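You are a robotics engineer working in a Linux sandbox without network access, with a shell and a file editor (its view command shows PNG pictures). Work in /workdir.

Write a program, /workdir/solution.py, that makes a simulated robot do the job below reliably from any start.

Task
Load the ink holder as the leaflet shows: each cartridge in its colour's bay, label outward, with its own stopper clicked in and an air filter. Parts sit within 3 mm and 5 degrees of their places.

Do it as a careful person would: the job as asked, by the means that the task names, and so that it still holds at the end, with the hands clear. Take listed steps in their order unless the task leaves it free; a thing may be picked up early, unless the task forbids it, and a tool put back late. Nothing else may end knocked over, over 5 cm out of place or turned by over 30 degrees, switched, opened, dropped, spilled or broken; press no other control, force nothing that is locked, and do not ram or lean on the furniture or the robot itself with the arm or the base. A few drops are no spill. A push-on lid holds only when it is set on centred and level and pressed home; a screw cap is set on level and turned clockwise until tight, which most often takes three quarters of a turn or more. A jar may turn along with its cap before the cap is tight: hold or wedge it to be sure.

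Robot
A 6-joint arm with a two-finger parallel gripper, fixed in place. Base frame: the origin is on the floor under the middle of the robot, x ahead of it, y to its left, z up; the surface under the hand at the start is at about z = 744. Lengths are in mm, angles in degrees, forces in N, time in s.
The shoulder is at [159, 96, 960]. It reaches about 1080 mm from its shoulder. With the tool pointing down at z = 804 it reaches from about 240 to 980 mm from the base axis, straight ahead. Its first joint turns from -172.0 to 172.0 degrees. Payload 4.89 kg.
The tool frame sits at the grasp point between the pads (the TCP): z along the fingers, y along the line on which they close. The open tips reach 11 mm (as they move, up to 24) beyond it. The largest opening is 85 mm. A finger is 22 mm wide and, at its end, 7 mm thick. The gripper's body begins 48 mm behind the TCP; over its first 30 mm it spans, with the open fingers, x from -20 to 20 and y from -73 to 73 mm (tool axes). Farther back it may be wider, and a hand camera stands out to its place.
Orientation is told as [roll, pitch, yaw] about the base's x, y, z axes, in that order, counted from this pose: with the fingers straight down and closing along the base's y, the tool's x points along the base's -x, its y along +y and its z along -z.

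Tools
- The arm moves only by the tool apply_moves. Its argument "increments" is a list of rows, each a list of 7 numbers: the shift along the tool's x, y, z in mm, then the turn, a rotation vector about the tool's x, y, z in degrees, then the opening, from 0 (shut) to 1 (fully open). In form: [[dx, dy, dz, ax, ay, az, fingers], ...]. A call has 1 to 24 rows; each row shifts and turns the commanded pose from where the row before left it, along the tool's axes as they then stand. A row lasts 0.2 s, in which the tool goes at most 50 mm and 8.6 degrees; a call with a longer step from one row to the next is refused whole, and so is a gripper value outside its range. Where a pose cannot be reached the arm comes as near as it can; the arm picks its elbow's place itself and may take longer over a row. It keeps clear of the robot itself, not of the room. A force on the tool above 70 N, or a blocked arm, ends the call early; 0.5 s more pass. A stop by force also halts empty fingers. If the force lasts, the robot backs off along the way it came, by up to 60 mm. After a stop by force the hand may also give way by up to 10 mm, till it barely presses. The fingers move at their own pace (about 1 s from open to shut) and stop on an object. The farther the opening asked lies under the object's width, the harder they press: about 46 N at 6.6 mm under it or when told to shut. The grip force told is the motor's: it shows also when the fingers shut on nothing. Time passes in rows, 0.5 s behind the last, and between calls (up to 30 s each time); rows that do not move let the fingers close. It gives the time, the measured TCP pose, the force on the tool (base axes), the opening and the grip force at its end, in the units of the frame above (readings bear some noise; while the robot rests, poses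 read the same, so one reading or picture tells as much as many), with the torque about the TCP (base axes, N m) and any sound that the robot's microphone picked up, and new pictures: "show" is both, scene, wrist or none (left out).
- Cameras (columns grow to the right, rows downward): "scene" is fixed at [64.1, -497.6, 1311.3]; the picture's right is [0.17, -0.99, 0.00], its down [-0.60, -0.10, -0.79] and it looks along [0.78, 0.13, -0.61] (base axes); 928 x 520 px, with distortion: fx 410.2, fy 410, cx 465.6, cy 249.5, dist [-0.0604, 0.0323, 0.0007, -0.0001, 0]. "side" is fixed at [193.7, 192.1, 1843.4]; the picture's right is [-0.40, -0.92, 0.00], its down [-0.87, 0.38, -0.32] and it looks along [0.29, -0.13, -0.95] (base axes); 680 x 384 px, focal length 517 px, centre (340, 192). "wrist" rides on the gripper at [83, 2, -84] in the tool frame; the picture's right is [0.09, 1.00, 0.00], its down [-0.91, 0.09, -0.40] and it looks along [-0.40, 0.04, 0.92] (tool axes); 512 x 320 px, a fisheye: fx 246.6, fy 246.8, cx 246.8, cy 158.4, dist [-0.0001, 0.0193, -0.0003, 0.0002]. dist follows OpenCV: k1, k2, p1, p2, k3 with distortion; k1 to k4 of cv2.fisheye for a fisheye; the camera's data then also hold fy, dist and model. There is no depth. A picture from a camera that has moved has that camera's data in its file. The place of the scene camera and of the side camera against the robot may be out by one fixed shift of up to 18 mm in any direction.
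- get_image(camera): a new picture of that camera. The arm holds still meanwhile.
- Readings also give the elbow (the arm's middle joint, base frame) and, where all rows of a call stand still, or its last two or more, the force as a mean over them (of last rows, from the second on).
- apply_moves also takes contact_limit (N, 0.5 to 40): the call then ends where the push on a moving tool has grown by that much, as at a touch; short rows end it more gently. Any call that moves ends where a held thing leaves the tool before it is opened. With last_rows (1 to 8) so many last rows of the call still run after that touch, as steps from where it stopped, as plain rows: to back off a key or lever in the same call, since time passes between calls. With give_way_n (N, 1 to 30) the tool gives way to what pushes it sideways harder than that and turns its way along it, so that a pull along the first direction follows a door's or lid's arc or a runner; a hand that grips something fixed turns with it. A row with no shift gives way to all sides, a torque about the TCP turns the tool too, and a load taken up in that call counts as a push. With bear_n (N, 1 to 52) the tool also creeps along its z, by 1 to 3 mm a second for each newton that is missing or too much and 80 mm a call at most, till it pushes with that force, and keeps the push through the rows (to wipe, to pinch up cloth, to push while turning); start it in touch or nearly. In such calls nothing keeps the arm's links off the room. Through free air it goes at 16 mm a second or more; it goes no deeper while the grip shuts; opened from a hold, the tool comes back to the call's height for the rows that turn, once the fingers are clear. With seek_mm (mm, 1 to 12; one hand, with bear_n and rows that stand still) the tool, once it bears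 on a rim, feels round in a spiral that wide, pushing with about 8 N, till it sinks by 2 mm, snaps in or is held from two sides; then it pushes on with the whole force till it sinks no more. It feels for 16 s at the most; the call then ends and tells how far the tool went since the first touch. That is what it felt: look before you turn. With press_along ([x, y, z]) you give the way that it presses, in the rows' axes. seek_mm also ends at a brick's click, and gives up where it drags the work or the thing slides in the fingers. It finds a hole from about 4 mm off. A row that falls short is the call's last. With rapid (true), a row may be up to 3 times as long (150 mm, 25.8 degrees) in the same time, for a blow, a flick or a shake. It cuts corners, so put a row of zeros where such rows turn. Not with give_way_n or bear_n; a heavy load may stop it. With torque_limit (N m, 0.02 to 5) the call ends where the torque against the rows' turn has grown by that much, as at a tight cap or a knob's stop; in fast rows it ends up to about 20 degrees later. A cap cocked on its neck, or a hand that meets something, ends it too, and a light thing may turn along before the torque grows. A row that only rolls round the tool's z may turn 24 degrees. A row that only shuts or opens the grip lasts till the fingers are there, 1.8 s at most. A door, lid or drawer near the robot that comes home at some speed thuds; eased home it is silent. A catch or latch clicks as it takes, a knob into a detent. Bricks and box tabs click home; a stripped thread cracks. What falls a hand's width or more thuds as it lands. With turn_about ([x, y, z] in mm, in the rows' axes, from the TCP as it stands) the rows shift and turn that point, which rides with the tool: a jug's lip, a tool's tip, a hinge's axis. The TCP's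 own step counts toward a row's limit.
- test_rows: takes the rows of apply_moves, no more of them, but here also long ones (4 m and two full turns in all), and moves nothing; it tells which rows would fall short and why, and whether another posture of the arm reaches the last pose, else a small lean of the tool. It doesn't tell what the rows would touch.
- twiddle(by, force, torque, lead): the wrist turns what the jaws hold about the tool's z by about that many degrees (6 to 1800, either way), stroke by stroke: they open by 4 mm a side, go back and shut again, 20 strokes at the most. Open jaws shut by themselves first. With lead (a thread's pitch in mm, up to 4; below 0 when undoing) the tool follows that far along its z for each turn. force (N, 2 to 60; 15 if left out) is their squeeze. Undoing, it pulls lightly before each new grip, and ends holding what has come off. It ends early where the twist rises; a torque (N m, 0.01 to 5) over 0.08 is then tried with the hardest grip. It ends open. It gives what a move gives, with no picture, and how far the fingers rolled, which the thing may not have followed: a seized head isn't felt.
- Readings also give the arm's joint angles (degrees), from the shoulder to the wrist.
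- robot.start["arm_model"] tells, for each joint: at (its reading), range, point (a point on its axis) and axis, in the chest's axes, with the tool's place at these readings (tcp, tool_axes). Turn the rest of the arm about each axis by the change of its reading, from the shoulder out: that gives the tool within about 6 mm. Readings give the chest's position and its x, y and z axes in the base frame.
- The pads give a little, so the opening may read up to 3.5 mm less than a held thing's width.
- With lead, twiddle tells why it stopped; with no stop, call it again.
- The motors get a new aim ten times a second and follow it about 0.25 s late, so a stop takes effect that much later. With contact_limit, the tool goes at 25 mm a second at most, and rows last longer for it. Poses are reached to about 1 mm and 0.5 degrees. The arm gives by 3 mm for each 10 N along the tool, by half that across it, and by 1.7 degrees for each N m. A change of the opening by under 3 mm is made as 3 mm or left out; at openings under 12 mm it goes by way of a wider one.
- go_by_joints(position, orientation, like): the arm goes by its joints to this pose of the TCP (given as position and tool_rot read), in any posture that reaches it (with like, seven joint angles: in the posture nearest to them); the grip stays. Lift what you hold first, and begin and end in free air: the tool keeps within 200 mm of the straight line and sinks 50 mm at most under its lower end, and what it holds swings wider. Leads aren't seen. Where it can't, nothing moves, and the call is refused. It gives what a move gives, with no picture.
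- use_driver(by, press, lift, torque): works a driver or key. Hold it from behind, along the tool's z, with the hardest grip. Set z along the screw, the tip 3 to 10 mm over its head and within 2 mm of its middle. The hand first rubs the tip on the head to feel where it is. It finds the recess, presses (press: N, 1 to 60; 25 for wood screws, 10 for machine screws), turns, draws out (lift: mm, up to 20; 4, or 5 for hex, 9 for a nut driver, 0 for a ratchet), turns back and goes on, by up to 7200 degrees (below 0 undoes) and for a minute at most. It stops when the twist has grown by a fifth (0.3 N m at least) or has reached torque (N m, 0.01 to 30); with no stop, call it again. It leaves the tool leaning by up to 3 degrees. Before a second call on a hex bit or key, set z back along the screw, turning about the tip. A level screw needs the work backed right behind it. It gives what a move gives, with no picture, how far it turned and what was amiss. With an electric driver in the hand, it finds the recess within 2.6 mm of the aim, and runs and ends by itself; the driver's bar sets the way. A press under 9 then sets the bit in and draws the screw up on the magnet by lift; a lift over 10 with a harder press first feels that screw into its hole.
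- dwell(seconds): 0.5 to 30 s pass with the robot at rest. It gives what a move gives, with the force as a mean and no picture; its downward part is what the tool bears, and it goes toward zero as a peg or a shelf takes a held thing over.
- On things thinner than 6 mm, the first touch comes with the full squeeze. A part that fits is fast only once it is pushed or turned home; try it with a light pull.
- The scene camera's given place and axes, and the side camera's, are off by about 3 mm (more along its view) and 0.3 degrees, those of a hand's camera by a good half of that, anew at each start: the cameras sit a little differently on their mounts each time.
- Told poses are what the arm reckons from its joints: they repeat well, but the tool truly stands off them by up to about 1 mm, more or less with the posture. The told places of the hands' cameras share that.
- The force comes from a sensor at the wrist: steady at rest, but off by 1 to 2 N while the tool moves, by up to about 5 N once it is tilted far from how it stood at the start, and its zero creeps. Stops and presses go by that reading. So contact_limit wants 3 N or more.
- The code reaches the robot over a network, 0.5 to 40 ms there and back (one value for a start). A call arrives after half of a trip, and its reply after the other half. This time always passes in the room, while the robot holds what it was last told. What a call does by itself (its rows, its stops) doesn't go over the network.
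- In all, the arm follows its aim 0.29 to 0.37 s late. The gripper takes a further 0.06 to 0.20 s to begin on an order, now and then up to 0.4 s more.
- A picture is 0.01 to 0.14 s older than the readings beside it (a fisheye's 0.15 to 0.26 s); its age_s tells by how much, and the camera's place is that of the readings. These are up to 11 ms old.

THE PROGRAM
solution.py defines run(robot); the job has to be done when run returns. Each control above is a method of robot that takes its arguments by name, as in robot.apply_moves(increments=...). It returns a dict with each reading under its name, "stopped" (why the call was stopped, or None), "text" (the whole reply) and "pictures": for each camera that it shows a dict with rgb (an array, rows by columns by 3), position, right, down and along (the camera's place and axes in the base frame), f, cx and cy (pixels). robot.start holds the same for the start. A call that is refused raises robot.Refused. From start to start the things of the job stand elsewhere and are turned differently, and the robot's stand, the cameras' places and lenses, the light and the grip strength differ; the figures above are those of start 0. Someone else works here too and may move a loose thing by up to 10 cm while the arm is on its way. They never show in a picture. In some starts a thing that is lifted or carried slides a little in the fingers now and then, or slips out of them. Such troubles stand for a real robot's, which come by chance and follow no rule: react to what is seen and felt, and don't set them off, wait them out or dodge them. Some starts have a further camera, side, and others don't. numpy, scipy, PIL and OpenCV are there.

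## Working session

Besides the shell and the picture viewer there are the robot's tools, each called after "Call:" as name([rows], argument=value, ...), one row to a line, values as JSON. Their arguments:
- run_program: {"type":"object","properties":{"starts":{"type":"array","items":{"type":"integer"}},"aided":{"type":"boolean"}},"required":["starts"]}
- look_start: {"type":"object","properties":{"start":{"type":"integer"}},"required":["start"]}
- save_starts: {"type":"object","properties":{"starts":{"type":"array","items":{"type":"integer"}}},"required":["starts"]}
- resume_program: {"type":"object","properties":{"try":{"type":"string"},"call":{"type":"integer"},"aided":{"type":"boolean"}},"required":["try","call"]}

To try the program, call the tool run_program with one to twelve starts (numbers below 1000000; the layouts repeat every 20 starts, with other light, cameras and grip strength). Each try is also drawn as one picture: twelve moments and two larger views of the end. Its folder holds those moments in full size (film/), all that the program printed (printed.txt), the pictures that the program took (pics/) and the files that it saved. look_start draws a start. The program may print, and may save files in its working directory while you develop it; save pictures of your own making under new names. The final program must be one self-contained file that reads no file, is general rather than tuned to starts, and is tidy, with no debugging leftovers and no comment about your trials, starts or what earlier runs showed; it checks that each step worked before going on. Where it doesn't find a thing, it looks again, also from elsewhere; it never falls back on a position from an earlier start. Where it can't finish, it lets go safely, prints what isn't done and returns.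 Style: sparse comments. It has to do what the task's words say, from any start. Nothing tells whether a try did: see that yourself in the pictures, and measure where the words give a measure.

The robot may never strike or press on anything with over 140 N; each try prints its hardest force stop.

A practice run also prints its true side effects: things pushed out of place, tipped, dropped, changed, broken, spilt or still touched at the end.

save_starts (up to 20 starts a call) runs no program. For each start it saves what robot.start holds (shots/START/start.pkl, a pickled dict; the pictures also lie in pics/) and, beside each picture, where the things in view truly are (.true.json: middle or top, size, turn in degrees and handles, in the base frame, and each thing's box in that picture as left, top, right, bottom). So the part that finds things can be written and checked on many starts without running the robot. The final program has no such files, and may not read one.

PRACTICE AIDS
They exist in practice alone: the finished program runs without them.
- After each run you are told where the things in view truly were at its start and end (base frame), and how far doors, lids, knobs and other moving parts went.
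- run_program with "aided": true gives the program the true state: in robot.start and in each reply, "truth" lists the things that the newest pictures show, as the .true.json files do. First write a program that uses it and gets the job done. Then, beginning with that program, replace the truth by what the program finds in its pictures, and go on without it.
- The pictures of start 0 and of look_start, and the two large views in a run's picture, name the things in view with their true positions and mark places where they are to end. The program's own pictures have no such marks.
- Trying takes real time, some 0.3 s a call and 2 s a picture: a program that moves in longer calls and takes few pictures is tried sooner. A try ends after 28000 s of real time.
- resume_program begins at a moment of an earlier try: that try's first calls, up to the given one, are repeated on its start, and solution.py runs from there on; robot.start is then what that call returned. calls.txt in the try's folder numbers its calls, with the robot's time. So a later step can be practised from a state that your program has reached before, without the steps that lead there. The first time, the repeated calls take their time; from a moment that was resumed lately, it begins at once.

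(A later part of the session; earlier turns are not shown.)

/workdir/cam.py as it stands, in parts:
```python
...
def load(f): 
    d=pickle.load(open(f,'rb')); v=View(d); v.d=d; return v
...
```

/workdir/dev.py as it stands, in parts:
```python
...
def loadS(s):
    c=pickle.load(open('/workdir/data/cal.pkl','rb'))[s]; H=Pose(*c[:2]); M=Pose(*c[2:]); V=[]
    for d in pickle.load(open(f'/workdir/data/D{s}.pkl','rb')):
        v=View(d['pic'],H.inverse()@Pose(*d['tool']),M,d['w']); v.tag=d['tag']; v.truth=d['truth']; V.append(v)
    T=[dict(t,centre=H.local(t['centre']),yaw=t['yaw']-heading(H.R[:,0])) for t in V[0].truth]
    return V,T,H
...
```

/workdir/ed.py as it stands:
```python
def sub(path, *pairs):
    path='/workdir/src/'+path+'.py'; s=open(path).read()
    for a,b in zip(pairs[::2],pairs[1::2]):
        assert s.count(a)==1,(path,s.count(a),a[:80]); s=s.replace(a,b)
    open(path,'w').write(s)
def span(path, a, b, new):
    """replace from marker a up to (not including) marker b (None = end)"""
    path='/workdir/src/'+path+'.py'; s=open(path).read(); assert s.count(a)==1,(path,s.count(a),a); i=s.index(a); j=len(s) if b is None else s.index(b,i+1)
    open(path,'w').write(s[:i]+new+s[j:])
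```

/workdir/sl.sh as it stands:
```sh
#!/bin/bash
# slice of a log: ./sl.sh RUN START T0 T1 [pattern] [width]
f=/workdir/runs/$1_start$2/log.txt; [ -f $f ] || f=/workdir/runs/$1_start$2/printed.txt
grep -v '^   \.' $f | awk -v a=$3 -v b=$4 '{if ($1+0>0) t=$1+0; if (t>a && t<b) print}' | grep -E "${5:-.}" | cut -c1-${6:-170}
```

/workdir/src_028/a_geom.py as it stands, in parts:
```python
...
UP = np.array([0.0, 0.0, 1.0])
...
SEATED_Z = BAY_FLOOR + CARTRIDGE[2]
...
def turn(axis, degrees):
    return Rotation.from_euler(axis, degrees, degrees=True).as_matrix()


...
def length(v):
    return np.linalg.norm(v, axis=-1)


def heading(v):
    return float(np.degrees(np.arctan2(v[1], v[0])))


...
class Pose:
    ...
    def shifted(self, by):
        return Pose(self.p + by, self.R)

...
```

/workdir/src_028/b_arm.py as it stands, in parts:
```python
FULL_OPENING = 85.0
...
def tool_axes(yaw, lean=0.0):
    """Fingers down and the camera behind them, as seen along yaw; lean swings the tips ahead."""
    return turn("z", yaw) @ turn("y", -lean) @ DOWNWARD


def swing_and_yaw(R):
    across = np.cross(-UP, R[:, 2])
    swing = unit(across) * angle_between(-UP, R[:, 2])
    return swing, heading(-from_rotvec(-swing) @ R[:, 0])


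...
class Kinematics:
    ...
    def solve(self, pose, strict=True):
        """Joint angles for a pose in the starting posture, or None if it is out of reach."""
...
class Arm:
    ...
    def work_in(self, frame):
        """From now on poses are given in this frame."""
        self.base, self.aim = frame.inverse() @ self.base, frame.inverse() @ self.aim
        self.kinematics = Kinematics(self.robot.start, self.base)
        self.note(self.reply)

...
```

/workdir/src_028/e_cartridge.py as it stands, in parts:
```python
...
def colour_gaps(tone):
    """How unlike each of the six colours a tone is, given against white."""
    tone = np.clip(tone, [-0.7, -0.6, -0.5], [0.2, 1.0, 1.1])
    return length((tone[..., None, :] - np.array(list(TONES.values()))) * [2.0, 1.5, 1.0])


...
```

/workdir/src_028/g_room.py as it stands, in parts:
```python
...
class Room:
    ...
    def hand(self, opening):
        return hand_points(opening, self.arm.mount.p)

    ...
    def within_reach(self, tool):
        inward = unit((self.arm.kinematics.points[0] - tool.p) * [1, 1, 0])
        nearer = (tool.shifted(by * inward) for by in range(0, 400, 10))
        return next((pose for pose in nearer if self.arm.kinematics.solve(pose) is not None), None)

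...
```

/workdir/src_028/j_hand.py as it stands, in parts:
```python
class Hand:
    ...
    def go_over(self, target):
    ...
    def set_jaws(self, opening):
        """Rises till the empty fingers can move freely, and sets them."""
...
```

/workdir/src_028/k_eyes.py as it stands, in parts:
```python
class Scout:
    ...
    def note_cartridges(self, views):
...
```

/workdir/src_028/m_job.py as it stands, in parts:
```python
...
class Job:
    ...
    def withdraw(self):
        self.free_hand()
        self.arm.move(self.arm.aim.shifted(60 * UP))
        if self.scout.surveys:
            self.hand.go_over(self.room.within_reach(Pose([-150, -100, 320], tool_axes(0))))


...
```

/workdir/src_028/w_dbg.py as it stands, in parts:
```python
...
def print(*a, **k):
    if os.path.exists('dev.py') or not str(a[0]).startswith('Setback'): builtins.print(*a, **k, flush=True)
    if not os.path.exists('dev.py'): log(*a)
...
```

```bash
cd /workdir && ./sl.sh 028 320 1195 1300 . 200; echo ...; ./sl.sh 028 320 1900 2160 . 200; echo; ./sl.sh 028 337 1370 1420 . 200; python - <<'EOF'
import pickle
s=pickle.load(open('shots/0/start.pkl','rb'))
print(s['arm_model']['range'], s['arm_model']['at'])
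EOF
grep -n -E "^(9[45][0-9]) " runs/028_start320/calls.txt | head -30 | cut -c1-220
```

```text
1216 inspect True filter None [-145.7 -125.5    9.5] tilt 90 head -180 
1231 take filter None sq True lean -72 hold 4.4 [-2.   0.  18.8] -> [-1.9 -0.1 18.8] left -1.5 open 33.0 w 18.7 86.0
1243   grip 0.38 [0. 0. 0.] [ 0. -0. -0.] 18.7 true None
1248   feel 3 left 6.2 of 7.6 [ 0.7 -0.5  6.2] [ 0.5 -1.   1.8] 18.7
1254 STOP stopped in row 2: it sank and bears again, or is held from two sides [  6.3  15.7 124.2] [1.4, 73.4, -147.4]
1254   seek [ 0.3  2.1 -0.8] [ 1.1 -1.6  7.9]
1256   feel 6 left 2.6 of 7.6 [0.3 1.9 2.6] [-0.  -1.3 -0.3] 18.7
1257   plug left -0.8 [ 0.8 -1.7  5.2] -145.0
1285   press touch 4.4 end -1.0 [-4.1  5.4 40.3] []
1286 DONE filter magenta
1298 inspect True filter None [-205.  -193.7   18. ] tilt 0 head 0 
...
1901   press touch 0.8 end -0.6 [-1.3  1.9 11.9] ['heard: snap']
1903 DONE stopper grey
1981 fits s61 s36 s34 s33 s33 s32 s31 s31 f31 s30 s29 s29 s29 s29 f28 f28 s27 f27 s27 s26
1981 search [('s', 'black', -172, 120, 8, 90)]
2022 inspect True stopper black [-172.2  120.8    7.5] tilt 90 head -9 [-8.  0. -1.]
2038 take stopper black sq True lean 72 hold 3.1 [ 3.   0.  21.3] -> [ 2.7  0.3 21.3] left -0.8 open 29.0 w 14.8 85.3
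2045   grip 0.57 [-0. -0. -0.] [-0.  0. -0.] 14.8 true None
2050 TEXT out of reach, approached as far as the arm can: row 1 (row 1: joint 4 at its end (1 is at the shoulder); short by 3.0 mm and 1.0 degrees)
2051 TEXT out of reach, approached as far as the arm can: row 1 (row 1: joint 4 at its end (1 is at the shoulder); short by 4.0 mm and 1.0 degrees)
2051 TEXT out of reach, approached as far as the arm can: row 1 (row 1: joint 4 at its end (1 is at the shoulder); short by 4.0 mm and 1.0 degrees)
2052 TEXT out of reach, approached as far as the arm can: row 1 (row 1: joint 4 at its end (1 is at the shoulder); short by 5.0 mm and 1.0 degrees)
2053 TEXT out of reach, approached as far as the arm can: row 1 (row 1: joint 4 at its end (1 is at the shoulder); short by 5.0 mm and 1.0 degrees)
2054 TEXT out of reach, approached as far as the arm can: row 1 (row 1: joint 4 at its end (1 is at the shoulder); short by 6.0 mm and 1.0 degrees)
2055 TEXT out of reach, approached as far as the arm can: row 1 (row 1: joint 4 at its end (1 is at the shoulder); short by 6.0 mm and 1.0 degrees)
2056 TEXT out of reach, approached as far as the arm can: row 1 (row 1: joint 4 at its end (1 is at the shoulder); short by 6.0 mm and 1.0 degrees)
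2056 Setback: the arm cannot get there.
2073 put down [-161.   157.5   27.7] left -0.5 14.8
2091 inspect True stopper black [-152.5  154.3    7.5] tilt 90 head 155 [-6. -0. -1.]
2109 take stopper black sq True lean -72 hold 3.1 [-3.   0.  21.3] -> [-2.6 -0.4 21.2] left -0.9 open 29.0 w 14.8 85.4
2118   grip 0.46 [0. 0. 0.] [-0.  0. -0.] 14.8 true None
2122   feel 3 left 4.7 of 5.0 [-0.3 -0.4  4.7] [ 2.2 -0.2  1.8] 14.8
2126 STOP stopped in row 2: it sank and bears again, or is held from two sides [-24.2 128.1 124.5] [-0.6, 72.6, 141.1]
2126   seek [ 0.3 -0.6 -0.5] [2.1 0.4 7.5]
2127   feel 6 left 1.2 of 5.0 [ 0.3 -0.2  1.2] [ 1.4 -0.   1.5] 14.8
2129   plug left -0.5 [1.9 0.2 1.8] 145.0
2147   press touch 1.0 end -0.4 [-1.7  1.2 11.8] ['heard: snap']
2148 DONE stopper black
2154 END calls 1006 pics 141 real 1943 cpu 120
2154 The holder is loaded.

1374 take stopper magenta sq True lean 72 hold 3.1 [ 3.   0.  21.3] -> [ 3.7 -0.1 21.6] left -1.1 open 29.0 w 14.8 67.0
1386   grip 0.54 [ 0.  0. -0.] [0. 0. 0.] 14.8 true None
1391   feel 3 left 0.5 of 6.1 [1.2 0.8 0.5] [ 2.5 -1.2 -0.7] 14.8
1392 TEXT out of reach, approached as far as the arm can: row 1 (row 1: joint 4 at its end (1 is at the shoulder); short by 3.0 mm and 1.0 degrees)
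1393   plug left 0.0 [ 2.8 -0.7 -0.2] 0.0
1408   press touch 0.6 end -0.7 [-2.4 -0.9 14.4] ['heard: snap']
1409 DONE stopper magenta
[[-170.0, 170.0], [-95.0, 112.0], [0.0, 0.0], [2.0, 164.0], [-66.0, 273.0], [-170.0, 170.0], [-175.0, 175.0]] [-45.99, -13.91, 0.0, 108.13, 94.21, 90.07, -46.01]
940:940 2016.9 s apply_moves
941:941 2018.0 s apply_moves
942:942 2020.7 s apply_moves
943:943 2021.8 s apply_moves
944:944 2023.4 s apply_moves
945:945 2025.5 s apply_moves
946:946 2028.2 s apply_moves
947:947 2030.8 s apply_moves
948:948 2033.0 s apply_moves
949:949 2034.5 s apply_moves
950:950 2036.1 s apply_moves
951:951 2037.6 s apply_moves
952:952 2043.2 s apply_moves
953:953 2044.0 s apply_moves
954:954 2045.1 s apply_moves
955:955 2047.6 s apply_moves
956:956 2048.8 s apply_moves
957:957 2049.7 s apply_moves
958:958 2050.6 s apply_moves
959:959 2051.4 s apply_moves
```

```bash
cd /workdir && cat src/h_plan.py
```

```text
@functools.lru_cache(maxsize=None)
def solid(kind):
    """Corners (low, high) of boxes round a kind of thing, and points on its surface."""
    if kind == "cartridge":
        block = -CARTRIDGE / [2, 2, 1], CARTRIDGE * [0.5, 0.5, 0]
        return [block], Box(*block).surface(7)
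    pieces = SHAPES[kind].pieces
    blocks = [([-radius, -radius, start], [radius, radius, end]) for (start, radius), *_, (end, _) in pieces]
    rings = np.concatenate([np.linspace(a, b, 4) for piece in pieces for a, b in zip(piece, piece[1:])])
    return blocks, np.concatenate([circle(z * UP, radius, 24)[:, 0] for z, radius in rings])


class Thing:
    """A cartridge, stopper or filter; its z axis points up once it is in its place."""

    def __init__(self, kind, pose, tone=None):
        self.kind, self.pose, self.tone = kind, pose, tone
        self.colour, self.done, self.tries = None, False, 0

    @property
    def points(self):
        return solid(self.kind)[1]

    @property
    def tilt(self):
        return angle_between(self.pose.R[:, 2], UP)

    @property
    def middle(self):
        return self.pose(self.points.mean(0)) if self.kind == "cartridge" else self.pose.p

    def sits_at(self, place):
        turned = abs(heading(self.pose.R[:, 0])) if self.kind == "cartridge" else 0
        return length(self.pose.p - place) < 2.5 and max(self.tilt, turned) < 4

    def boxes(self):
        return [Box(low, high, self.pose) for low, high in solid(self.kind)[0]]


def along_axis(middle, axis):
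    return Pose(middle, turn("yz", [angle_between(axis, UP), heading(axis)]))


class Grasp:
    """The pads closed on a point of a thing, which lies across and deep on them by so much."""

    def __init__(self, thing, R, point, across, deep, square):
        self.square = square
        on_pads = (thing.pose(thing.points) - point) @ R + [across, 0, -deep]
        inset = np.minimum(11 - abs(on_pads[:, 0]), -on_pads[:, 2])
        y = on_pads[inset > min(-1.5, inset.max() - 0.1), 1]
        self.width = round(2 * np.ptp(y)) / 2
        self.tool = Pose(point - R @ [across, -(y.min() + y.max()) / 2, tip_reach(self.width) - deep], R)
        self.in_hand = self.tool.inverse() @ thing.pose
        self.opening = None
        self.meets_knuckles = np.any((abs(on_pads[:, 0]) < 23) & (on_pads[:, 2] < -49))
        if thing.kind == "cartridge":
            self.hold = 4 - 0.01 * self.width - 0.03 * abs(deep - 30)
        elif square:
            line = self.in_hand(np.outer(np.linspace(-1, 1, 7) * SHAPES[thing.kind].half, UP))
            self.hold = np.clip(np.minimum(11 - abs(line[:, 0]), tip_reach(self.width) - line[:, 2]), 0, 4.5).mean()
        else:
            self.hold = min(4, *(inset[abs(on_pads[:, 1] - side) < 0.7].max() for side in (y.min(), y.max())))

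    def lean_for(self, tilt=0.0):
        """The lean of the hand at which the thing's axis has this tilt."""
        x, _, z = self.in_hand.R[:, 2]
        return wrap(180 - heading([z, -x]) + tilt)

    def overhang(self, thing, R):
        """How far the thing hangs below the fingers when the tool has these axes."""
        corners = lattice([-11, 11], [0], [tip_reach(self.width)])
        return (corners @ R[2]).min() - (self.in_hand(thing.points) @ R[2]).min()

    def tool_for(self, origin, R):
        return Pose(origin - R @ self.in_hand.p, R)


def deepest(point, R, across, floor):
    """How deep a point may lie on the pads before their corners meet the floor."""
    return (point[2] - floor - 0.2 - across * R[2, 0] - 11 * abs(R[2, 0])) / -R[2, 2]


def square_grasps(thing, floor):
    """Grasps that close square to the thing's axis, so that its pose in the hand is known."""
    axis, upright = thing.pose.R[:, 2], abs(thing.pose.R[2, 2]) > 0.97
    if thing.kind == "cartridge":
        closings = [way for way in thing.pose.R.T[:2] if abs(way[2]) < 0.72]
        upper_end = 0 if axis[2] > 0 else CARTRIDGE[2]
        points = thing.pose(np.outer([upper_end] if upright else [20, 35, 50, 70], -UP))
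        leans, places = np.arange(-45, 46, 15), lattice([0], [30, 18] if upright else [10, 0])
    elif upright:
        closings, points = circle(0, 1, 24)[:12, 0], [thing.pose.p]
        leans, places = np.arange(-40, 41, 20), lattice([-6, -3, 0, 3, 6], [2, 3.7])
    else:
        closings, points = [unit(np.cross(axis, UP))], [thing.pose.p]
        leans = [0, *np.outer([1, -1], [6, 12, 18, 21, 25, 30, 36, 42, 48, 55]).ravel()]
        places = lattice(np.arange(-6, 7), [1, 2.5, 4, 8])
    for way, sign, lean in itertools.product(closings, (1, -1), leans):
        down = unit(way * way[2] - UP)
        R = np.stack([np.cross(sign * way, down), sign * way, down], 1) @ turn("y", -lean)
        for point in points:
            for across, deep in {(across, min(deep, deepest(point, R, across, floor))) for across, deep in places}:
                grasp = Grasp(thing, R, point, across, deep, True)
                if not grasp.meets_knuckles:
                    yield grasp


def rough_grasps(thing, floor):
    """Grasps from any side, good enough to fetch a small part out of a tight place."""
    points = thing.pose(thing.points)
    middle = (points.min(0) + points.max(0)) / 2
    for yaw, lean in lattice(np.arange(-180, 180, 7.5), [0, 9, 18, 27, 36]):
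        R = tool_axes(yaw, lean)
        for across in (-7.5, -6, -4.5, -3, 0, 3, 4.5, 6, 7.5):
            for deep in (deepest(middle, R, across, floor), middle[2] - points[:, 2].max() + 6):
                yield Grasp(thing, R, middle, across, deep, False)


class Planner:
    """Chooses grasps, and the poses at which a held thing goes into its place or onto the bench."""

    def __init__(self, room):
        self.room, self.failed = room, []

    def best(self, thing, rated, usable):
        """The grasp that is best by its rating and the room it has, among the usable ones."""
        boxes, chosen, record, reached = self.room.boxes(thing), None, -np.inf, {}
        for rating, grasp in best_first(rated):
            if rating + 1.8 <= record + 0.05:
                break
            key = grasp.tool.R.tobytes()
            if key not in reached:
                reached[key] = self.room.reaches(grasp.tool, boxes)
            rating -= 0.8 * sum(grasp.tool.is_near(tool, 8, 10) for tool in self.failed)
            options = []
            for gap in (4, 8, 14) if reached[key] else ():
                spare = self.spare(grasp, gap, boxes)
                if spare < 0.7:
                    break
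                options.append((rating + 0.1 * min(gap, 10) + 0.2 * spare, grasp.width + gap))
            if options and max(options)[0] > record and usable(grasp):
                chosen, (record, grasp.opening) = grasp, max(options)
        return chosen

    def spare(self, grasp, gap, boxes):
        """The room round the hand with its fingers opened by a gap; its bulky parts are given more."""
        hand = grasp.tool(self.room.hand(min(grasp.width + gap, FULL_OPENING)))
        bulky = length(hand - grasp.tool.p) > 50
        spare = clearance(hand[~bulky], boxes, 4) if hand[:, 2].min() > -1 else 0
        return spare if spare <= 0 else min(spare, clearance(hand[bulky], boxes, 8) - 4, hand[bulky, 2].min() - 4)

    @staticmethod
    def rating(grasp):
        swing, yaw = swing_and_yaw(grasp.tool.R)
        return grasp.hold - (length(swing) / 55) ** 2 - 0.002 * abs(yaw) - 0.02 * abs(grasp.in_hand.p[0])

    def floor(self, thing):
        return min(floor_under(thing.middle, self.room.boxes(thing)), max(thing.pose(thing.points)[:, 2].min(), 0) + 1)

    def grasp_to_insert(self, thing, goal):
        rated = []
        for grasp in square_grasps(thing, self.floor(thing)):
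            lean = grasp.lean_for()
            entry = grasp.overhang(thing, tool_axes(0, lean))
            if thing.kind == "cartridge":
                if thing.tilt < 0.1 and abs(lean) < 20:
                    rated.append((self.rating(grasp), grasp))
            elif abs(lean) < 73 and entry > 0.55 * SHAPES[thing.kind].stem and grasp.hold > 2:
                fully = min(entry / SHAPES[thing.kind].stem, 1.05)
                rated.append((self.rating(grasp) + 2 * fully + (fully > 1.04 and grasp.hold > 2.5), grasp))
        return self.best(thing, rated, lambda grasp: self.insertion(thing, grasp, goal))

    def grasp_to_shift(self, thing):
        rated, floor = [], self.floor(thing)
        for grasp in square_grasps(thing, floor):
            rests = self.rests(thing, grasp) if grasp.hold > 1.2 else []
            rated += [(self.rating(grasp) - cost, grasp) for cost, _ in rests[:1]]

        def usable(grasp):
            return self.setting(thing, grasp)
        chosen = self.best(thing, rated, usable)
        if chosen or thing.kind == "cartridge":
            return chosen
        askew = [(abs(grasp.in_hand.R[1, 2]), grasp) for grasp in rough_grasps(thing, floor) if grasp.hold > 0.7]
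        rated = [(self.rating(grasp) - 4 * sine * np.sqrt(abs(1 - sine ** 2)), grasp) for sine, grasp in askew]
        return self.best(thing, rated, usable)

    def insertion(self, thing, grasp, goal):
        """The tool's pose with the thing in its place, or None if the hand has no room there."""
        lean, boxes = grasp.lean_for(), self.room.boxes(thing)
        if thing.kind == "cartridge":
            yaws = [-heading(tool_axes(0, lean) @ grasp.in_hand.R[:, 0])]
        else:
            yaws = np.array([0, -35, 35, -20, 20, -50, 50, -90, 90, -135, 135, 180]) + 180 * (lean < -30)
        for yaw in yaws:
            tool = grasp.tool_for(goal, tool_axes(yaw, lean))
            hand = tool(self.room.hand(grasp.width + 6))
            lift = UP * max(0, SEATED_Z + 2.5 - hand[:, 2].min()) * (thing.kind != "cartridge")
            if clearance(hand + lift, boxes) > (0.3 if thing.kind == "cartridge" else 2) and all(
                    self.room.reaches(Pose(tool.p + lift, turn("z", spare) @ tool.R), boxes) for spare in (-4, 4)):
                return tool
        return None

    @staticmethod
    def rests(thing, grasp):
        """Leans of the hand at which the thing can be let go on the bench, each with a cost, the best first."""
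        if not grasp.square:
            return [(0, heading([-grasp.tool.R[2, 2], -grasp.tool.R[2, 0]]))]
        tilts = {"cartridge": {0: 0, 90: 3},
                 "stopper": {90: 0, 105: 0.3, 118: 0.8},
                 "filter": {90: 0, 75: 0.3, 100: 0.5}}
        options = []
        for (tilt, cost), sign in itertools.product([*tilts[thing.kind].items(), (thing.tilt, 6)], (1, -1)):
            lean = grasp.lean_for(sign * tilt)
            drop = max(0, 1 - grasp.overhang(thing, tool_axes(0, lean))) if abs(lean) < 56 else np.inf
            if drop < 4:
                options.append((cost + 0.3 * drop + (lean / 55) ** 2, lean))
        return sorted(options)

    def free_spots(self, thing):
        spots = lattice([-145, -110], np.arange(-350, 401, 25), [10])
        room = np.min([box.distance(spots) - 0.3 * min(box.top, 100) for box in self.room.boxes(thing)], 0)
        worth = np.minimum(room, 55) - 0.06 * length(spots - thing.middle) - 15 * (spots[:, 0] > -120)
        return spots[np.argsort(-worth)[:10]]

    def setting(self, thing, grasp):
        """The tool's pose with the thing set down on a free spot, so that it cannot roll off the bench's front."""
        boxes = self.room.boxes(thing)
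        for _, lean in self.rests(thing, grasp)[:2]:
            axes = tool_axes(0, lean) @ grasp.in_hand.R
            standing = abs(axes[2, 2]) > 0.9
            ahead = axes[:, 0] if standing else -axes[:, 2]
            bearings = [0, 25, -25, 50, -50, 90, -90]
            if thing.kind == "cartridge":
                bearings = [0, 180, 90, -90] if standing else [90, -90, 45, -45, 0, 135, -135]
            for bearing, spot in itertools.product(bearings, self.free_spots(thing)):
                R = tool_axes(bearing - heading(ahead), lean)
                points = grasp.in_hand(thing.points) @ R.T
                height = max(0, 1 - grasp.overhang(thing, R)) - points[:, 2].min()
                tool = Pose(spot - points.mean(0), R).at_height(height)
                hand = tool(self.room.hand(grasp.width + 12))
                clear = hand[:, 2].min() > 0.5 and clearance(np.r_[hand, points + tool.p], boxes) > 6
                laid = Thing(thing.kind, tool @ grasp.in_hand)
                if clear and self.room.reaches(tool, boxes) and (standing or self.can_raise(laid, boxes)):
                    return tool
        return None

    def can_raise(self, thing, boxes):
        """Whether a lying thing can be gripped in a way that stands it up."""
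        if thing.kind != "cartridge":
            return self.room.reaches(Pose(thing.pose.p + 15 * UP, tool_axes(heading(-thing.pose.R[:, 2]), 25)), boxes)
        grasps = (grasp for grasp in square_grasps(thing, 0) if abs(grasp.lean_for()) < 56)
        return any(self.spare(grasp, 14, boxes) > 3 and self.room.reaches(grasp.tool, boxes) for grasp in grasps)

    def dragging(self, thing):
        """The shut hand's pose on top of a thing, and the way along which it draws the thing clear."""
        boxes, points = self.room.boxes(thing), thing.pose(thing.points)
        walls = [box for box in boxes if box.top > points[:, 2].min() + 6]
        top = np.r_[thing.middle[:2], floor_under(thing.middle + 100 * UP, thing.boxes())]
        ways = [way for way in circle(0, 60, 16)[:, 0] if (points + way)[:, 0].min() > BENCH[0][0] + 30]
        ways.sort(key=lambda way: -sum(clearance(points + way * share, walls, 80) / share for share in (0.3, 1)))
        for way, (lean, yaw) in itertools.product(ways[:3], lattice([0, 15, 30], np.arange(0, 360, 30))):
            R = tool_axes(yaw, lean)
            tool = Pose(top - R @ [11 * np.sign(lean), 0, tip_reach(0)], R)
            if all(clearance(pose(self.room.hand(0)), boxes) > 4 and self.room.reaches(pose, boxes)
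                   for pose in (tool, tool.shifted(way / 2), tool.shifted(way))):
                return tool, way
        raise Setback(f"there is no room to grip a {thing.kind}")
```

```bash
cd /workdir && export OMP_NUM_THREADS=1 && cat > /tmp/k.py <<'EOF'
exec(open('/workdir/dev.py').read())
for run,lay,t0,t1 in (('028_start320',0,2040,2050),('028_start337',17,1380,1390)):
    V=pickle.load(open(f'runs/{run}/V.pkl','rb'))
    s=pickle.load(open(f'shots/{lay}/start.pkl','rb'))
    for v in V:
        if t0<v['clock']<t1:
            K=Kinematics(s,Pose(*v['base'])); T=Pose(*v['tool'])
            print(run,T.p,swing_and_yaw(T.R))
            for dz in (0,-5,-10,-15):
                print(dz,K.solve(T.shifted(dz*UP),False), [K.solve(Pose(T.p+dz*UP,turn('z',a)@T.R),False)[2] for a in (-4,4)])
import glob
# largest elbow angle in any view of run 028
for d in sorted(glob.glob('runs/028_start*')):
    V=pickle.load(open(d+'/V.pkl','rb')); s=pickle.load(open(f'shots/{int(d[-3:])%20}/start.pkl','rb'))
    J=[Kinematics(s,Pose(*v['base'])).solve(Pose(*v['tool']),False) for v in V]
    J=np.array([j for j in J if j is not None]); print(d[-3:],J.min(0),J.max(0))
EOF
python /tmp/k.py
```

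```text
028_start320 [-28.4  117.33 167.89] (array([  0.41, -71.9 ,   0.  ]), 0.1315730691154656)
0 [-22.87  43.39 152.92 267.16  71.21  -6.18] [np.float64(152.0263983059574), np.float64(153.58120070114185)]
-5 [-22.87  44.8  152.65 268.31  71.21  -6.18] [np.float64(151.7695552944223), np.float64(153.31454802465413)]
-10 [-22.85  46.14 152.37 269.38  71.23  -6.16] [np.float64(151.49706940047378), np.float64(153.03137886409613)]
-15 [-22.85  47.57 152.09 270.52  71.22  -6.15] [np.float64(151.21442150087825), np.float64(152.73218496209236)]
028_start337 [-27.67  23.09 157.14] (array([  0.02, -71.9 ,   0.  ]), -0.053291808435725015)
0 [-10.86  47.44 149.31 268.44  81.57  -2.71] [np.float64(148.2126868281708), np.float64(150.2072443298289)]
-5 [-10.85  48.65 149.02 269.36  81.58  -2.7 ] [np.float64(147.91851994212976), np.float64(149.90541705153188)]
-10 [-10.85  49.94 148.71 270.34  81.57  -2.7 ] [np.float64(147.61914653260973), np.float64(149.57087774342895)]
-15 [-10.86  51.15 148.36 271.2   81.57  -2.71] [np.float64(147.3038387793501), np.float64(149.23291974854138)]
320 [ -69.12  -19.64   37.03   84.92   18.   -169.78] [ 31.39  64.86 152.92 267.16 133.94 165.78]
321 [ -38.34   -1.34   16.99   72.4    41.57 -167.37] [ 40.36  63.6  133.44 236.91 133.55 167.52]
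322 [ -60.47  -11.52   44.     93.09   18.08 -166.  ] [ 34.26  49.53 145.31 261.   126.99 168.83]
323 [ -61.81  -10.57   15.73   71.87   18.01 -170.07] [ 35.29  66.56 146.11 258.74 133.98 169.04]
326 [ -48.1   -12.57   31.76   87.79   41.32 -171.62] [ 47.2   56.16 143.01 258.06 135.93 158.55]
331 [ -61.6    -1.33   14.6    72.61   22.02 -168.86] [ 20.31  65.59 134.63 240.57 130.94 168.58]
332 [ -47.67   -1.43   14.74   78.71   23.66 -164.92] [ 30.84  64.62 129.4  242.67 128.15 161.33]
333 [ -45.71   -1.29   14.45   71.33   23.42 -169.06] [ 37.87  67.24 131.93 242.13 135.46 162.11]
336 [ -72.68  -11.18   29.83   76.53   17.9  -171.31] [ 34.78  62.28 149.22 259.83 133.6  165.28]
337 [ -61.02  -21.39   45.88   83.91   17.8  -166.66] [ 43.11  54.85 149.31 268.44 132.84 158.24]
340 [ -73.48  -24.53   33.45   84.92   18.22 -167.42] [ 32.94  54.86 153.07 251.81 134.38 165.98]
360 [ -74.19  -23.95   34.27   93.45   17.91 -169.62] [ 31.2   66.01 149.49 251.87 133.89 165.9 ]
```

```bash
cd /workdir && export OMP_NUM_THREADS=1 && python - <<'EOF'
from ed import *
sub('h_plan','''            lift = UP * max(0, SEATED_Z + 2.5 - hand[:, 2].min()) * (thing.kind != "cartridge")
''','''            fingers = hand[length(hand - tool.p) < 50]
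            lift = UP * max(0, SEATED_Z + 2.5 - fingers[:, 2].min()) * (thing.kind != "cartridge")
''')
sub('m_job','''            self.hand.go_over(self.room.within_reach(Pose([-150, -100, 320], tool_axes(0))))
''','''            self.hand.go_over(self.room.within_reach(Pose([-40, 0, 320], tool_axes(0))))
            self.hand.set_jaws(FULL_OPENING)
''')
EOF
cat t9.py; (timeout 550 python t9.py 0 17 2 3 16 6 > /tmp/t9a.txt 2>&1 &  timeout 550 python t9.py 4 5 7 8 9 10 > /tmp/t9b.txt 2>&1; wait); cut -c1-260 /tmp/t9a.txt /tmp/t9b.txt
```

```text
# dry run of the whole job's planning with a perfect robot: reports hoists, missing ways and joint jumps
from dev import *
np.set_printoptions(precision=0)
class FakeRobot: pass
for s in map(int,sys.argv[1:]):
    r=FakeRobot(); r.start=pickle.load(open(f'shots/{s}/start.pkl','rb')); job=Job(r); P,room,arm=job.planner,job.room,job.arm
    V,T,H=loadS(s); arm.work_in(H); S=[v for v in V if v.tag=='survey']; arm.mount=Pose(*pickle.load(open('data/cal.pkl','rb'))[s][2:])
    def sv(): job.scout.surveys+=1; return S
    job.scout.survey=sv; job.scout.search(); t0=time.time(); out=[]; rng=np.random.default_rng(s); ROUTES=[]
    for kind in STEPS:
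      for k,t in enumerate(sorted([t for t in room.things if t.kind==kind],key=lambda t:COLOURS.index(t.colour) if t.colour else 0)):
        goal=place_of(kind,t.colour or COLOURS[k%6])
        if kind=='filter' and rng.random()<.5 and t.pose.p[2]<20: t.pose=along_axis(np.r_[t.pose.p[:2],9.5],turn('yz',[90,rng.uniform(0,360)])@UP)
        for step in range(4):
            g=P.grasp_to_insert(t,goal); ins=bool(g); g=g or P.grasp_to_shift(t)
            if not g: out.append('X'); break
            e=P.insertion(t,g,goal) if ins else P.setting(t,g)
            v=room.vantage(t.pose.p,t,[])
            for a,b,body,low in ((v,g.tool.shifted(25*UP),room.hand(30),False),(g.tool,e.shifted(14*UP),np.r_[room.hand(g.width),g.in_hand(t.points)],True),(e.shifted(30*UP),Pose(goal+40*UP,tool_axes(0)) if ins else v,room.hand(22),False)):
                R=room.route(a,b,body,room.boxes(t),low); J=[arm.kinematics.solve(p) for p in R]; ROUTES.append([(p.p,p.R) for p in [H@q for q in (a,*R,b)]])
                bad=sum(j is None for j in J); J=np.array([j for j in J if j is not None]); jump=abs(np.diff(J,axis=0)).max(0) if len(J)>1 else np.zeros(6)
                if bad or jump.max()>35: print(s,kind,t.colour,'low' if low else 'free',a.p,b.p,'bad',bad,'jump',jump)
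                if low and kind!='cartridge' and max(p.p[2] for p in R)>200: out.append('z%d'%max(p.p[2] for p in R))
            t.pose=e@g.in_hand
            if ins:
                if kind=='stopper': out.append('%d'%swing_and_yaw(e.R)[1])
                break
            ax=t.pose.R[:,2]; ax=unit(ax*[1,1,0]) if 60<t.tilt<110 else ax
            if kind!='cartridge': t.pose=along_axis(np.r_[t.pose.p[:2],SHAPES[kind].depth(ax)],ax)
        else: out.append('LOOP')
        t.pose=Pose(goal)
    print(s,H.p,' '.join(out),'%.0fs'%(time.time()-t0)); pickle.dump(ROUTES,open(f'data/R{s}.pkl','wb'))
0 [562. -91. 744.] X 145 145 -145 -145 -145 -145 36s
17 [570.  56. 735.] z289 -145 160 -20 145 145 -145 23s
2 [617. -26. 739.] z245 z244 -145 0 145 180 -145 -145 16s
3 [616. -28. 734.] z218 0 0 180 -145 X -34 34s
16 [618. -20. 734.] 0 0 145 145 180 -145 22s
6 [614. 122. 741.] -145 0 145 145 145 0 23s
('c', 'orange', -82, 347, 95, 0), ('c', 'black', -166, 27, 95, 0), ('f', None, 23, 75, 30, 0), ('s', 'magenta', 136, -132, 8, 90), ('s', 'orange', 20, -387, 8, 90), ('s', 'black', -105, -17, 8, 90), ('s', 'yellow', -78, 61, 8, 90), ('s', 'cyan', -128, -302, 8,
   0 board [ -23. -292.   22.] -8.09 0.97 leaflet [202. 212.   4.]
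   0 fallen? [78. 10. 14.] 0.33 [83. 23. 97.] [-0.  1.  1.] [ 0. -0. -0.]
   0 fallen? [-42.  24.  28.] 0.24 [-17.  18.  13.] [ 0. -0. -1.] None
   0 fallen? [208.  98.  28.] 0.31 [219. 143.  38.] [-0.  1.  0.] None
   0 fits f66 s63 f63 f62 f62 s61 f61 f61 f60 s59 s58 s50 s48 s39 s37 s36 s36 s33 s33 s30
   0 search [('c', 'orange', -11, 219, 95, 0), ('c', 'yellow', -151, 147, 95, 0), ('c', 'grey', -217, 209, 95, 0), ('c', 'cyan', 114, 136, 95, 0), ('c', 'black', 45, 336, 95, 0), ('f', None, 138, -328, 19, 0), ('s', 'orange', -75, -186, 8, 90), ('f', None, 15,
   0 board [ -23. -341.   21.] 54.94 0.91 leaflet [166. 270.   4.]
   0 fallen? [-150.  412.   14.] 0.61 [-144.  423.   98.] [-0. -0.  1.] [-0.  0.  1.]
   0 fallen? [-20. 110.  14.] 0.31 [-40. 100. 110.] [-0. -0.  1.] [-0.  0.  0.]
   0 fallen? [-154.  408.   28.] 0.67 [-144.  423.   98.] [-0. -0.  1.] [-0.  0.  1.]
   0 fallen? [172. 148.  28.] 0.29 [139. 133. 118.] [-0. -0.  1.] [-0.  0. -0.]
   0 fits f70 f70 f68 s67 f67 f66 s66 s65 s64 f62 s59 s57 s39 s35 s35 s34 s33 s33 f32 s31
   0 search [('c', 'black', -90, 293, 95, 0), ('c', 'grey', -9, 259, 95, 0), ('c', 'magenta', -96, 217, 95, 0), ('c', 'cyan', 17, 385, 95, 0), ('c', 'orange', 104, 260, 95, 0), ('c', 'yellow', -144, 423, 98, 1), ('f', None, -62, -138, 18, 0), ('f', None, 156, 
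   0 board [ -54. -256.   21.] -22.34 0.85 leaflet [192. 262.   4.]
   0 fits f73 f72 f71 f70 f69 s64 s63 s62 s62 s62 s60 f57 s56 s56 s49 s41 s38 s36 s35 s34
   0 search [('c', 'black', -89, 263, 95, 0), ('c', 'orange', 185, 1, 95, 0), ('c', 'grey', 18, 458, 95, 0), ('c', 'yellow', -187, 184, 95, 0), ('c', 'cyan', 109, 366, 95, 0), ('c', 'magenta', 94, 225, 95, 0), ('f', None, 136, -274, 18, 0), ('f', None, -106, 2
   0 board [ -30. -292.   22.] 2.77 0.94 leaflet [216. 224.   4.]
   0 fits f71 f70 f69 f68 s65 f65 s65 s65 s64 s62 f58 s46 s37 s36 s34 s34 s33 s33 s32 f31
   0 search [('c', 'cyan', 39, 406, 95, 0), ('c', 'yellow', 31, 226, 95, 0), ('c', 'magenta', -147, 131, 95, 0), ('c', 'grey', 139, 156, 95, 0), ('c', 'orange', -163, 263, 95, 0), ('c', 'black', -140, 335, 95, 0), ('f', None, 104, -361, 18, 0), ('f', None, 15,
   0 board [ -25. -288.   21.] -30.94 0.95 leaflet [204. 210.   4.]
   0 fits f70 f70 f68 f66 s65 f65 f64 s63 s63 s63 f61 s61 f57 s54 s34 s33 s31 s31 s30 s29
   0 search [('c', 'yellow', 147, 105, 95, 0), ('c', 'orange', -97, 127, 95, 0), ('c', 'cyan', 96, 273, 95, 0), ('c', None, -143, 342, 95, 0), ('c', 'magenta', 146, 216, 95, 0), ('c', 'grey', 22, 469, 95, 0), ('f', None, 132, -231, 18, 0), ('f', None, -122, -2
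4 [691. -91. 745.] 0 145 0 180 0 180 20s
5 [659.  15. 740.] -145 0 145 145 180 180 25s
7 [684. -11. 742.] 0 145 145 180 0 180 24s
8 [ 663. -172.  740.] 180 180 180 180 180 0 19s
9 [741.  14. 731.] 145 0 145 -145 180 180 37s
10 [648. 105. 736.] 0 -145 145 145 145 180 26s
', 'orange', 164, 309, 95, 0), ('c', 'cyan', 24, 287, 95, 0), ('c', 'grey', -117, 76, 95, 0), ('f', None, -71, -2, 18, 0), ('f', None, 151, -144, 18, 0), ('f', None, 164, -197, 18, 0), ('s', 'cyan', -127, -328, 8, 90), ('s', 'orange', -154, -279, 8, 90), ('f',
   0 board [  -3. -285.   21.] 0.07 0.95 leaflet [214. 256.   4.]
   0 fits f77 f77 f75 f72 s71 s68 f68 s66 f65 s60 s59 s50 s49 s35 s34 s34 s32 s32 s31 s30
   0 search [('c', 'orange', -89, 338, 95, 0), ('c', 'yellow', -124, 160, 95, 0), ('c', 'cyan', -152, -62, 95, 0), ('c', 'grey', 158, 45, 95, 0), ('c', 'black', 143, 151, 95, 0), ('c', 'magenta', 135, 245, 95, 0), ('f', None, 48, -174, 18, 0), ('f', None, 155,
   0 board [  21. -310.   21.] 16.34 0.85 leaflet [218. 206.   4.]
   0 fits f73 f73 f69 s66 s66 s64 s62 s62 f62 f59 s53 s51 s50 f50 f50 s41 s37 s35 s33 s33
   0 search [('c', 'orange', 120, 243, 95, 0), ('c', 'black', 174, 13, 95, 0), ('c', 'cyan', -4, 269, 95, 0), ('c', 'yellow', -187, 196, 95, 0), ('c', 'magenta', -62, 374, 95, 0), ('c', 'grey', 138, 363, 95, 0), ('f', None, -16, -226, 18, 0), ('f', None, -96, 
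   0 board [  -3. -285.   21.] 0.01 0.95 leaflet [190. 218.   4.]
   0 fits f75 f73 f72 f72 f72 s68 s67 f67 s65 s61 f61 s59 s55 s54 s53 s34 s33 s32 s32 s32
   0 search [('c', None, -205, 105, 95, 0), ('c', 'black', -147, 257, 95, 0), ('c', 'grey', -125, 181, 95, 0), ('c', 'orange', 0, 309, 95, 0), ('c', 'cyan', 143, 145, 95, 0), ('c', 'magenta', 58, 426, 95, 0), ('f', None, -144, -304, 18, 0), ('f', None, -183, -
   0 board [  -4. -285.   21.] -0.04 0.76 leaflet [200. 196.   4.]
   0 fits f72 f72 f71 f71 s70 s62 s60 s59 f55 s55 s55 f52 s42 s39 s38 s38 s38 s37 s36 s35
   0 search [('c', 'grey', -142, -25, 95, 0), ('c', 'black', -4, 251, 95, 0), ('c', 'orange', 104, 185, 95, 0), ('c', 'magenta', 129, 310, 95, 0), ('c', 'yellow', -77, 250, 95, 0), ('c', 'cyan', 21, 342, 95, 0), ('f', None, 153, -256, 18, 0), ('f', None, 41, -
   0 board [  -4. -285.   22.] 0.02 0.92 leaflet [214. 212.   4.]
   0 fits f73 f71 f70 f70 s68 s67 s66 s65 f65 f65 s61 s59 s40 s36 s33 s33 s31 f30 s30 s30
   0 search [('c', 'orange', -117, 230, 95, 0), ('c', None, -161, 344, 95, 0), ('c', 'yellow', -12, 349, 95, 0), ('c', 'grey', -43, 275, 95, 0), ('c', 'magenta', 59, 311, 95, 0), ('c', 'cyan', 111, 196, 95, 0), ('f', None, -94, -166, 18, 0), ('f', None, 67, -4
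```

```bash
cd /workdir && export OMP_NUM_THREADS=1 && for d in runs/02[1348]_start*; do f=$d/log.txt; [ -f $f ] || f=$d/printed.txt; grep -oE "^ *[0-9]+ search|\('[cs]', None[^)]*\)" $f | tr '\n' ' ' | sed -E 's/ +[0-9]+ search *$//' | grep -E "None" | sed "s|^|$(basename $d) |" | cut -c1-250; done; cat src/e_cartridge.py
```

```text
021_start208  110 search ('c', None, -206, 104, 95, 0)  356 search  462 search
021_start211  110 search ('s', None, 18, -121, 19, 90) 1100 search 1288 search 1480 search
021_start213  106 search ('c', None, -203, 209, 95, 0)
023_start236  105 search ('s', None, -9, -116, 19, 90)
023_start251  106 search ('s', None, 18, -122, 19, 90) 
023_start256  111 search ('s', None, -146, 14, 8, 90) 
024_start300  107 search 1498 search 2520 search 3091 search 3749 search 4148 search ('s', None, 2, 160, 6, 180) 4618 search ('s', None, 184, -97, 9, 78) 


def consensus(layers, known, share=0.5, fewest=2):
    """The value that this share of the views stay under, among those that know the place."""
    count = np.sum(known, 0)
    ordered = np.sort(np.where(known, layers, np.inf), 0)
    rank = (share * np.maximum(count - 1, 0)).astype(int)
    return np.where(count >= fewest, np.take_along_axis(ordered, rank[None], 0)[0], 0)


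def peaks(score, xs, ys, apart, lowest):
    window = int(2 * apart / (xs[1] - xs[0])) | 1
    i, j = np.nonzero((score == ndimage.maximum_filter(score, window)) & (score > lowest))
    order = np.argsort(-score[i, j])
    return np.stack([xs[i], ys[j]], 1)[order], score[i, j][order]


def hidden(eye, points, boxes):
    return np.any([box.entry(eye, points) < 1 for box in boxes] + [np.zeros(np.shape(points)[:-1], bool)], 0)


def overlooked(view, xs, ys, z, boxes=(), slope=1.0):
    """The places of a level plane that a view looks down on steeply, with no box in between."""
    places = lattice(xs[::2], ys[::2], [z]).reshape(len(xs[::2]), -1, 3)
    seen = length((places - view.pose.p)[..., :2]) < slope * (view.pose.p[2] - z)
    seen[seen] = ~hidden(view.pose.p, places[seen], boxes)
    return seen.repeat(2, 0).repeat(2, 1)[:len(xs), :len(ys)]


def nearest_views(views, place, radius, count, boxes=()):
    showing = [view for view in views if view.shows(view.project(circle(place, radius, 6)[:, 0])).all()
               and not hidden(view.pose.p, place + 4 * UP, boxes)]
    return sorted(showing, key=lambda view: length(view.pose.p - place))[:count]


def port_edges():
    return np.concatenate([circle([PORT_X[kind], 0, 0], PORT_RADIUS[kind], 16) for kind in PORT_X])


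def top_edges():
    ports, rim = port_edges(), outline(rectangle(0, CARTRIDGE), 4, trim=3)
    return np.r_[ports, rim], np.r_[-np.ones(len(ports)), np.zeros(len(rim))]


LEVEL = (9, 9, 0.01, 0.01, 0.01, 9)


def fit_edges(views, pose, edges, brighter, reaches, spread):
    """Moves a pose till its edges meet the pictures'; spread bounds shifts and turns. Also gives the share met."""
    def moved(x):
        return pose @ Pose(x[:3], from_rotvec(x[3:]))

    def errors(x):
        points = moved(x)(edges[:, 0])
        return np.concatenate([edge_errors(view, points, one) for view, one in zip(views, found)])

    x = np.zeros(6)
    for reach in reaches:
        shown = [view.shows(view.project(moved(x)(edges[:, 0]))) for view in views]
        found = [find_edges(view, moved(x)(edges), reach, brighter, 3.0) for view in views]
        found = [(pixels, normal, good & mask) for (pixels, normal, good), mask in zip(found, shown)]
        x = robust_fit(errors, x, reach / 4, spread)
    return moved(x), np.sum(np.abs(errors(x)) < 0.8) / max(np.sum(shown), len(edges) / 2)


def fit_top(views, pose):
    """Fits a cartridge's level top; the wider of its two ports is at the label's end."""
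    edges, brighter = top_edges()
    pose, _ = fit_edges(views, pose, edges, brighter, (4, 2), LEVEL)
    darkness = np.zeros(2)
    for view in views:
        rings = view.project(pose([[circle([x, 0, 0], r)[:, 0] for r in (2.3, 4.0, 7.0)] for x in PORT_X.values()]))
        if view.shows(rings).all():
            inner, rim, outer = sample(view.rgb, rings).mean((2, 3)).T
            darkness += (outer - rim) / max(np.mean(outer - inner), 10)
    if darkness[0] < darkness[1]:
        pose = pose @ Pose(R=turn("z", 180))
    return fit_edges(views, pose, edges, brighter, (2, 2), LEVEL)


def find_tops(views, low, high, z=CARTRIDGE[2]):
    """The poses of upright cartridges between two corners, found by their pairs of ports."""
    xs, ys = np.arange(low[0], high[0], 1.5), np.arange(low[1], high[1], 1.5)
    ring = np.hypot(*np.mgrid[-6:7, -6:7])
    layers, known = [], []
    for view in views:
        image, shown = plan_view(view, view.rgb.min(-1), Pose(z * UP), xs, ys)
        around = cv2.erode(image, np.uint8((ring > 5) & (ring < 6.3)))
        layers.append((around - cv2.GaussianBlur(image, (0, 0), 1)) / (around + 20))
        known.append(shown & overlooked(view, xs, ys, z))
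    ports, _ = peaks(consensus(layers, known, 0.4, min(2, len(views))), xs, ys, 8, 0.1)
    tops = []
    for a, b in itertools.combinations(ports[:60], 2):
        if abs(length(b - a) - 2 * PORT_X["filter"]) < 3:
            guess = Pose([*(a + b) / 2, z], turn("z", heading(b - a)))
            near = nearest_views(views, guess.p, 0, 4)
            tops += [fit_top(near, guess)] if near else []
    kept = []
    for pose, share in sorted(tops, key=lambda top: -top[1]):
        if share > 0.55 and all(length(pose.p - other.p) > 26 for other in kept):
            kept.append(pose)
    return kept


def tones(rgb):
    """Lightness and two hues on a log scale, so that exposure and shade change only the first."""
    r, g, b = np.moveaxis(np.log(rgb + 8.0), -1, 0)
    return np.stack([(r + g + b) / 6, r - g, g - b], -1)


def tone_at(view, points):
    return np.median(tones(sample(view.rgb, view.project(points))), 0)


def colour_gaps(tone):
    """How unlike each of the six colours a tone is, given against white."""
    tone = np.clip(tone, [-0.7, -0.6, -0.5], [0.2, 1.0, 1.1])
    return length((tone[..., None, :] - np.array(list(TONES.values()))) * [2.0, 1.5, 1.0])


def body_tone(views, pose, boxes):
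    """A cartridge's colour against its white cap, from the sides that are seen most squarely."""
    seen = []
    for view, (x, y) in itertools.product(views, [(1, 0), (0, 1), (0, -1)]):
        out = np.array([x, y, 0]) * (CARTRIDGE / 2 + 0.1)
        row = out + np.outer(np.linspace(-0.3, 0.3, 5), np.array([y, x, 0]) * CARTRIDGE)
        cap, body = pose(row - 7 * UP), pose(np.concatenate([row - z * UP for z in (24, 34, 44)]))
        both = np.r_[cap, body]
        if view.shows(view.project(both)).all() and not hidden(view.pose.p, both, boxes).any():
            seen.append((unit(pose.local(view.pose.p) - out) @ unit(out), tone_at(view, body) - tone_at(view, cap)))
    best = best_first(seen)[:3]
    return np.median([tone for _, tone in best], 0) if best else None


def cartridge_frame(spacing):
    """A cartridge's edges and the seam under its cap."""
    rings = [outline(rectangle(-z * UP, CARTRIDGE), spacing, trim=4) for z in (0, CAP, CARTRIDGE[2])]
    posts = [outline([corner, corner - CARTRIDGE * UP], spacing, False, 4) for corner in rectangle(0, CARTRIDGE)]
    return np.concatenate(rings + posts)


def cartridge_edges(eye):
    """The edges that face an eye given in the cartridge's frame, and which of their sides is brighter."""
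    edges = cartridge_frame(4)
    outward = np.trunc((edges[:, 0] / CARTRIDGE + UP / 2) * 2.001)
    edges = edges[np.any((eye - edges[:, 0]) * outward > 0, -1)]
    ports = port_edges()[:None if eye[2] > 0 else 0]
    return np.r_[ports, edges], np.r_[-np.ones(len(ports)), np.zeros(len(edges))]
```

```bash
cd /workdir && export OMP_NUM_THREADS=1 && cat > /tmp/c.py <<'EOF'
import sys; sys.path.insert(0,'/workdir')
from dev import *
import dev
dev.log=lambda *a,**k:None
class FakeRobot: pass
for s in (8,10,6):
    r=FakeRobot(); r.start=pickle.load(open(f'shots/{s}/start.pkl','rb')); job=Job(r); P,room,arm=job.planner,job.room,job.arm
    V,T,H=loadS(s); arm.work_in(H); S=[v for v in V if v.tag=='survey']; arm.mount=Pose(*pickle.load(open('data/cal.pkl','rb'))[s][2:])
    job.scout.note_cartridges(S)
    for t in room.things:
        if t.colour is None: print(s,t.pose.p,heading(t.pose.R[:,0]),t.tone,colour_gaps(t.tone),[(q['name'],q['yaw']) for q in T if length(q['centre'][:2]-t.pose.p[:2])<9], sorted({round(v.pose.p[0],-1) for v in S}))
EOF
python /tmp/c.py; grep -n "TONES" -A3 src/*.py | head -12
```

```text
8 [-205.16  104.7    95.  ] 88.73650468384751 [ 0.03 -0.01 -0.01] [1.29 1.14 1.72 1.31 1.5  0.48] [('yellow ink cartridge', -1.1190519987155527)] [np.float64(-200.0), np.float64(-120.0), np.float64(-70.0), np.float64(-30.0), np.float64(40.0), np.float64(50.0)]
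10 [-160.68  343.74   95.  ] 132.8021988360307 [-0.12  0.06  0.09] [1.02 1.14 1.57 1.08 1.24 0.26] [('black ink cartridge', 43.20361006667159)] [np.float64(-200.0), np.float64(-190.0), np.float64(-80.0), np.float64(-70.0), np.float64(40.0), np.float64(50.0), np.float64(60.0)]
6 [-143.49  342.4    95.  ] 160.21173814045952 [-0.18  0.11  0.2 ] [0.93 1.21 1.53 0.94 1.09 0.3 ] [('black ink cartridge', 70.60930358391646)] [np.float64(-190.0), np.float64(-70.0), np.float64(-60.0), np.float64(60.0)]
src/a_geom.py:17:TONES = {"black": (-0.62, 0.0, -0.03), "cyan": (-0.3, -0.6, -0.33), "magenta": (-0.3, 1.0, -0.5),
src/a_geom.py-18-         "yellow": (-0.3, 0.14, 1.1), "orange": (-0.33, 0.68, 0.8), "grey": (-0.21, 0.0, -0.05)}
src/a_geom.py:19:COLOURS = list(TONES)
src/a_geom.py-20-STEPS = ("cartridge", "filter", "stopper")
src/a_geom.py-21-
src/a_geom.py-22-# Holder frame: origin on the table under its middle, x to its back, y to the left.
--
src/e_cartridge.py:118:    return length((tone[..., None, :] - np.array(list(TONES.values()))) * [2.0, 1.5, 1.0])
src/e_cartridge.py-119-
src/e_cartridge.py-120-
src/e_cartridge.py-121-def body_tone(views, pose, boxes):
```

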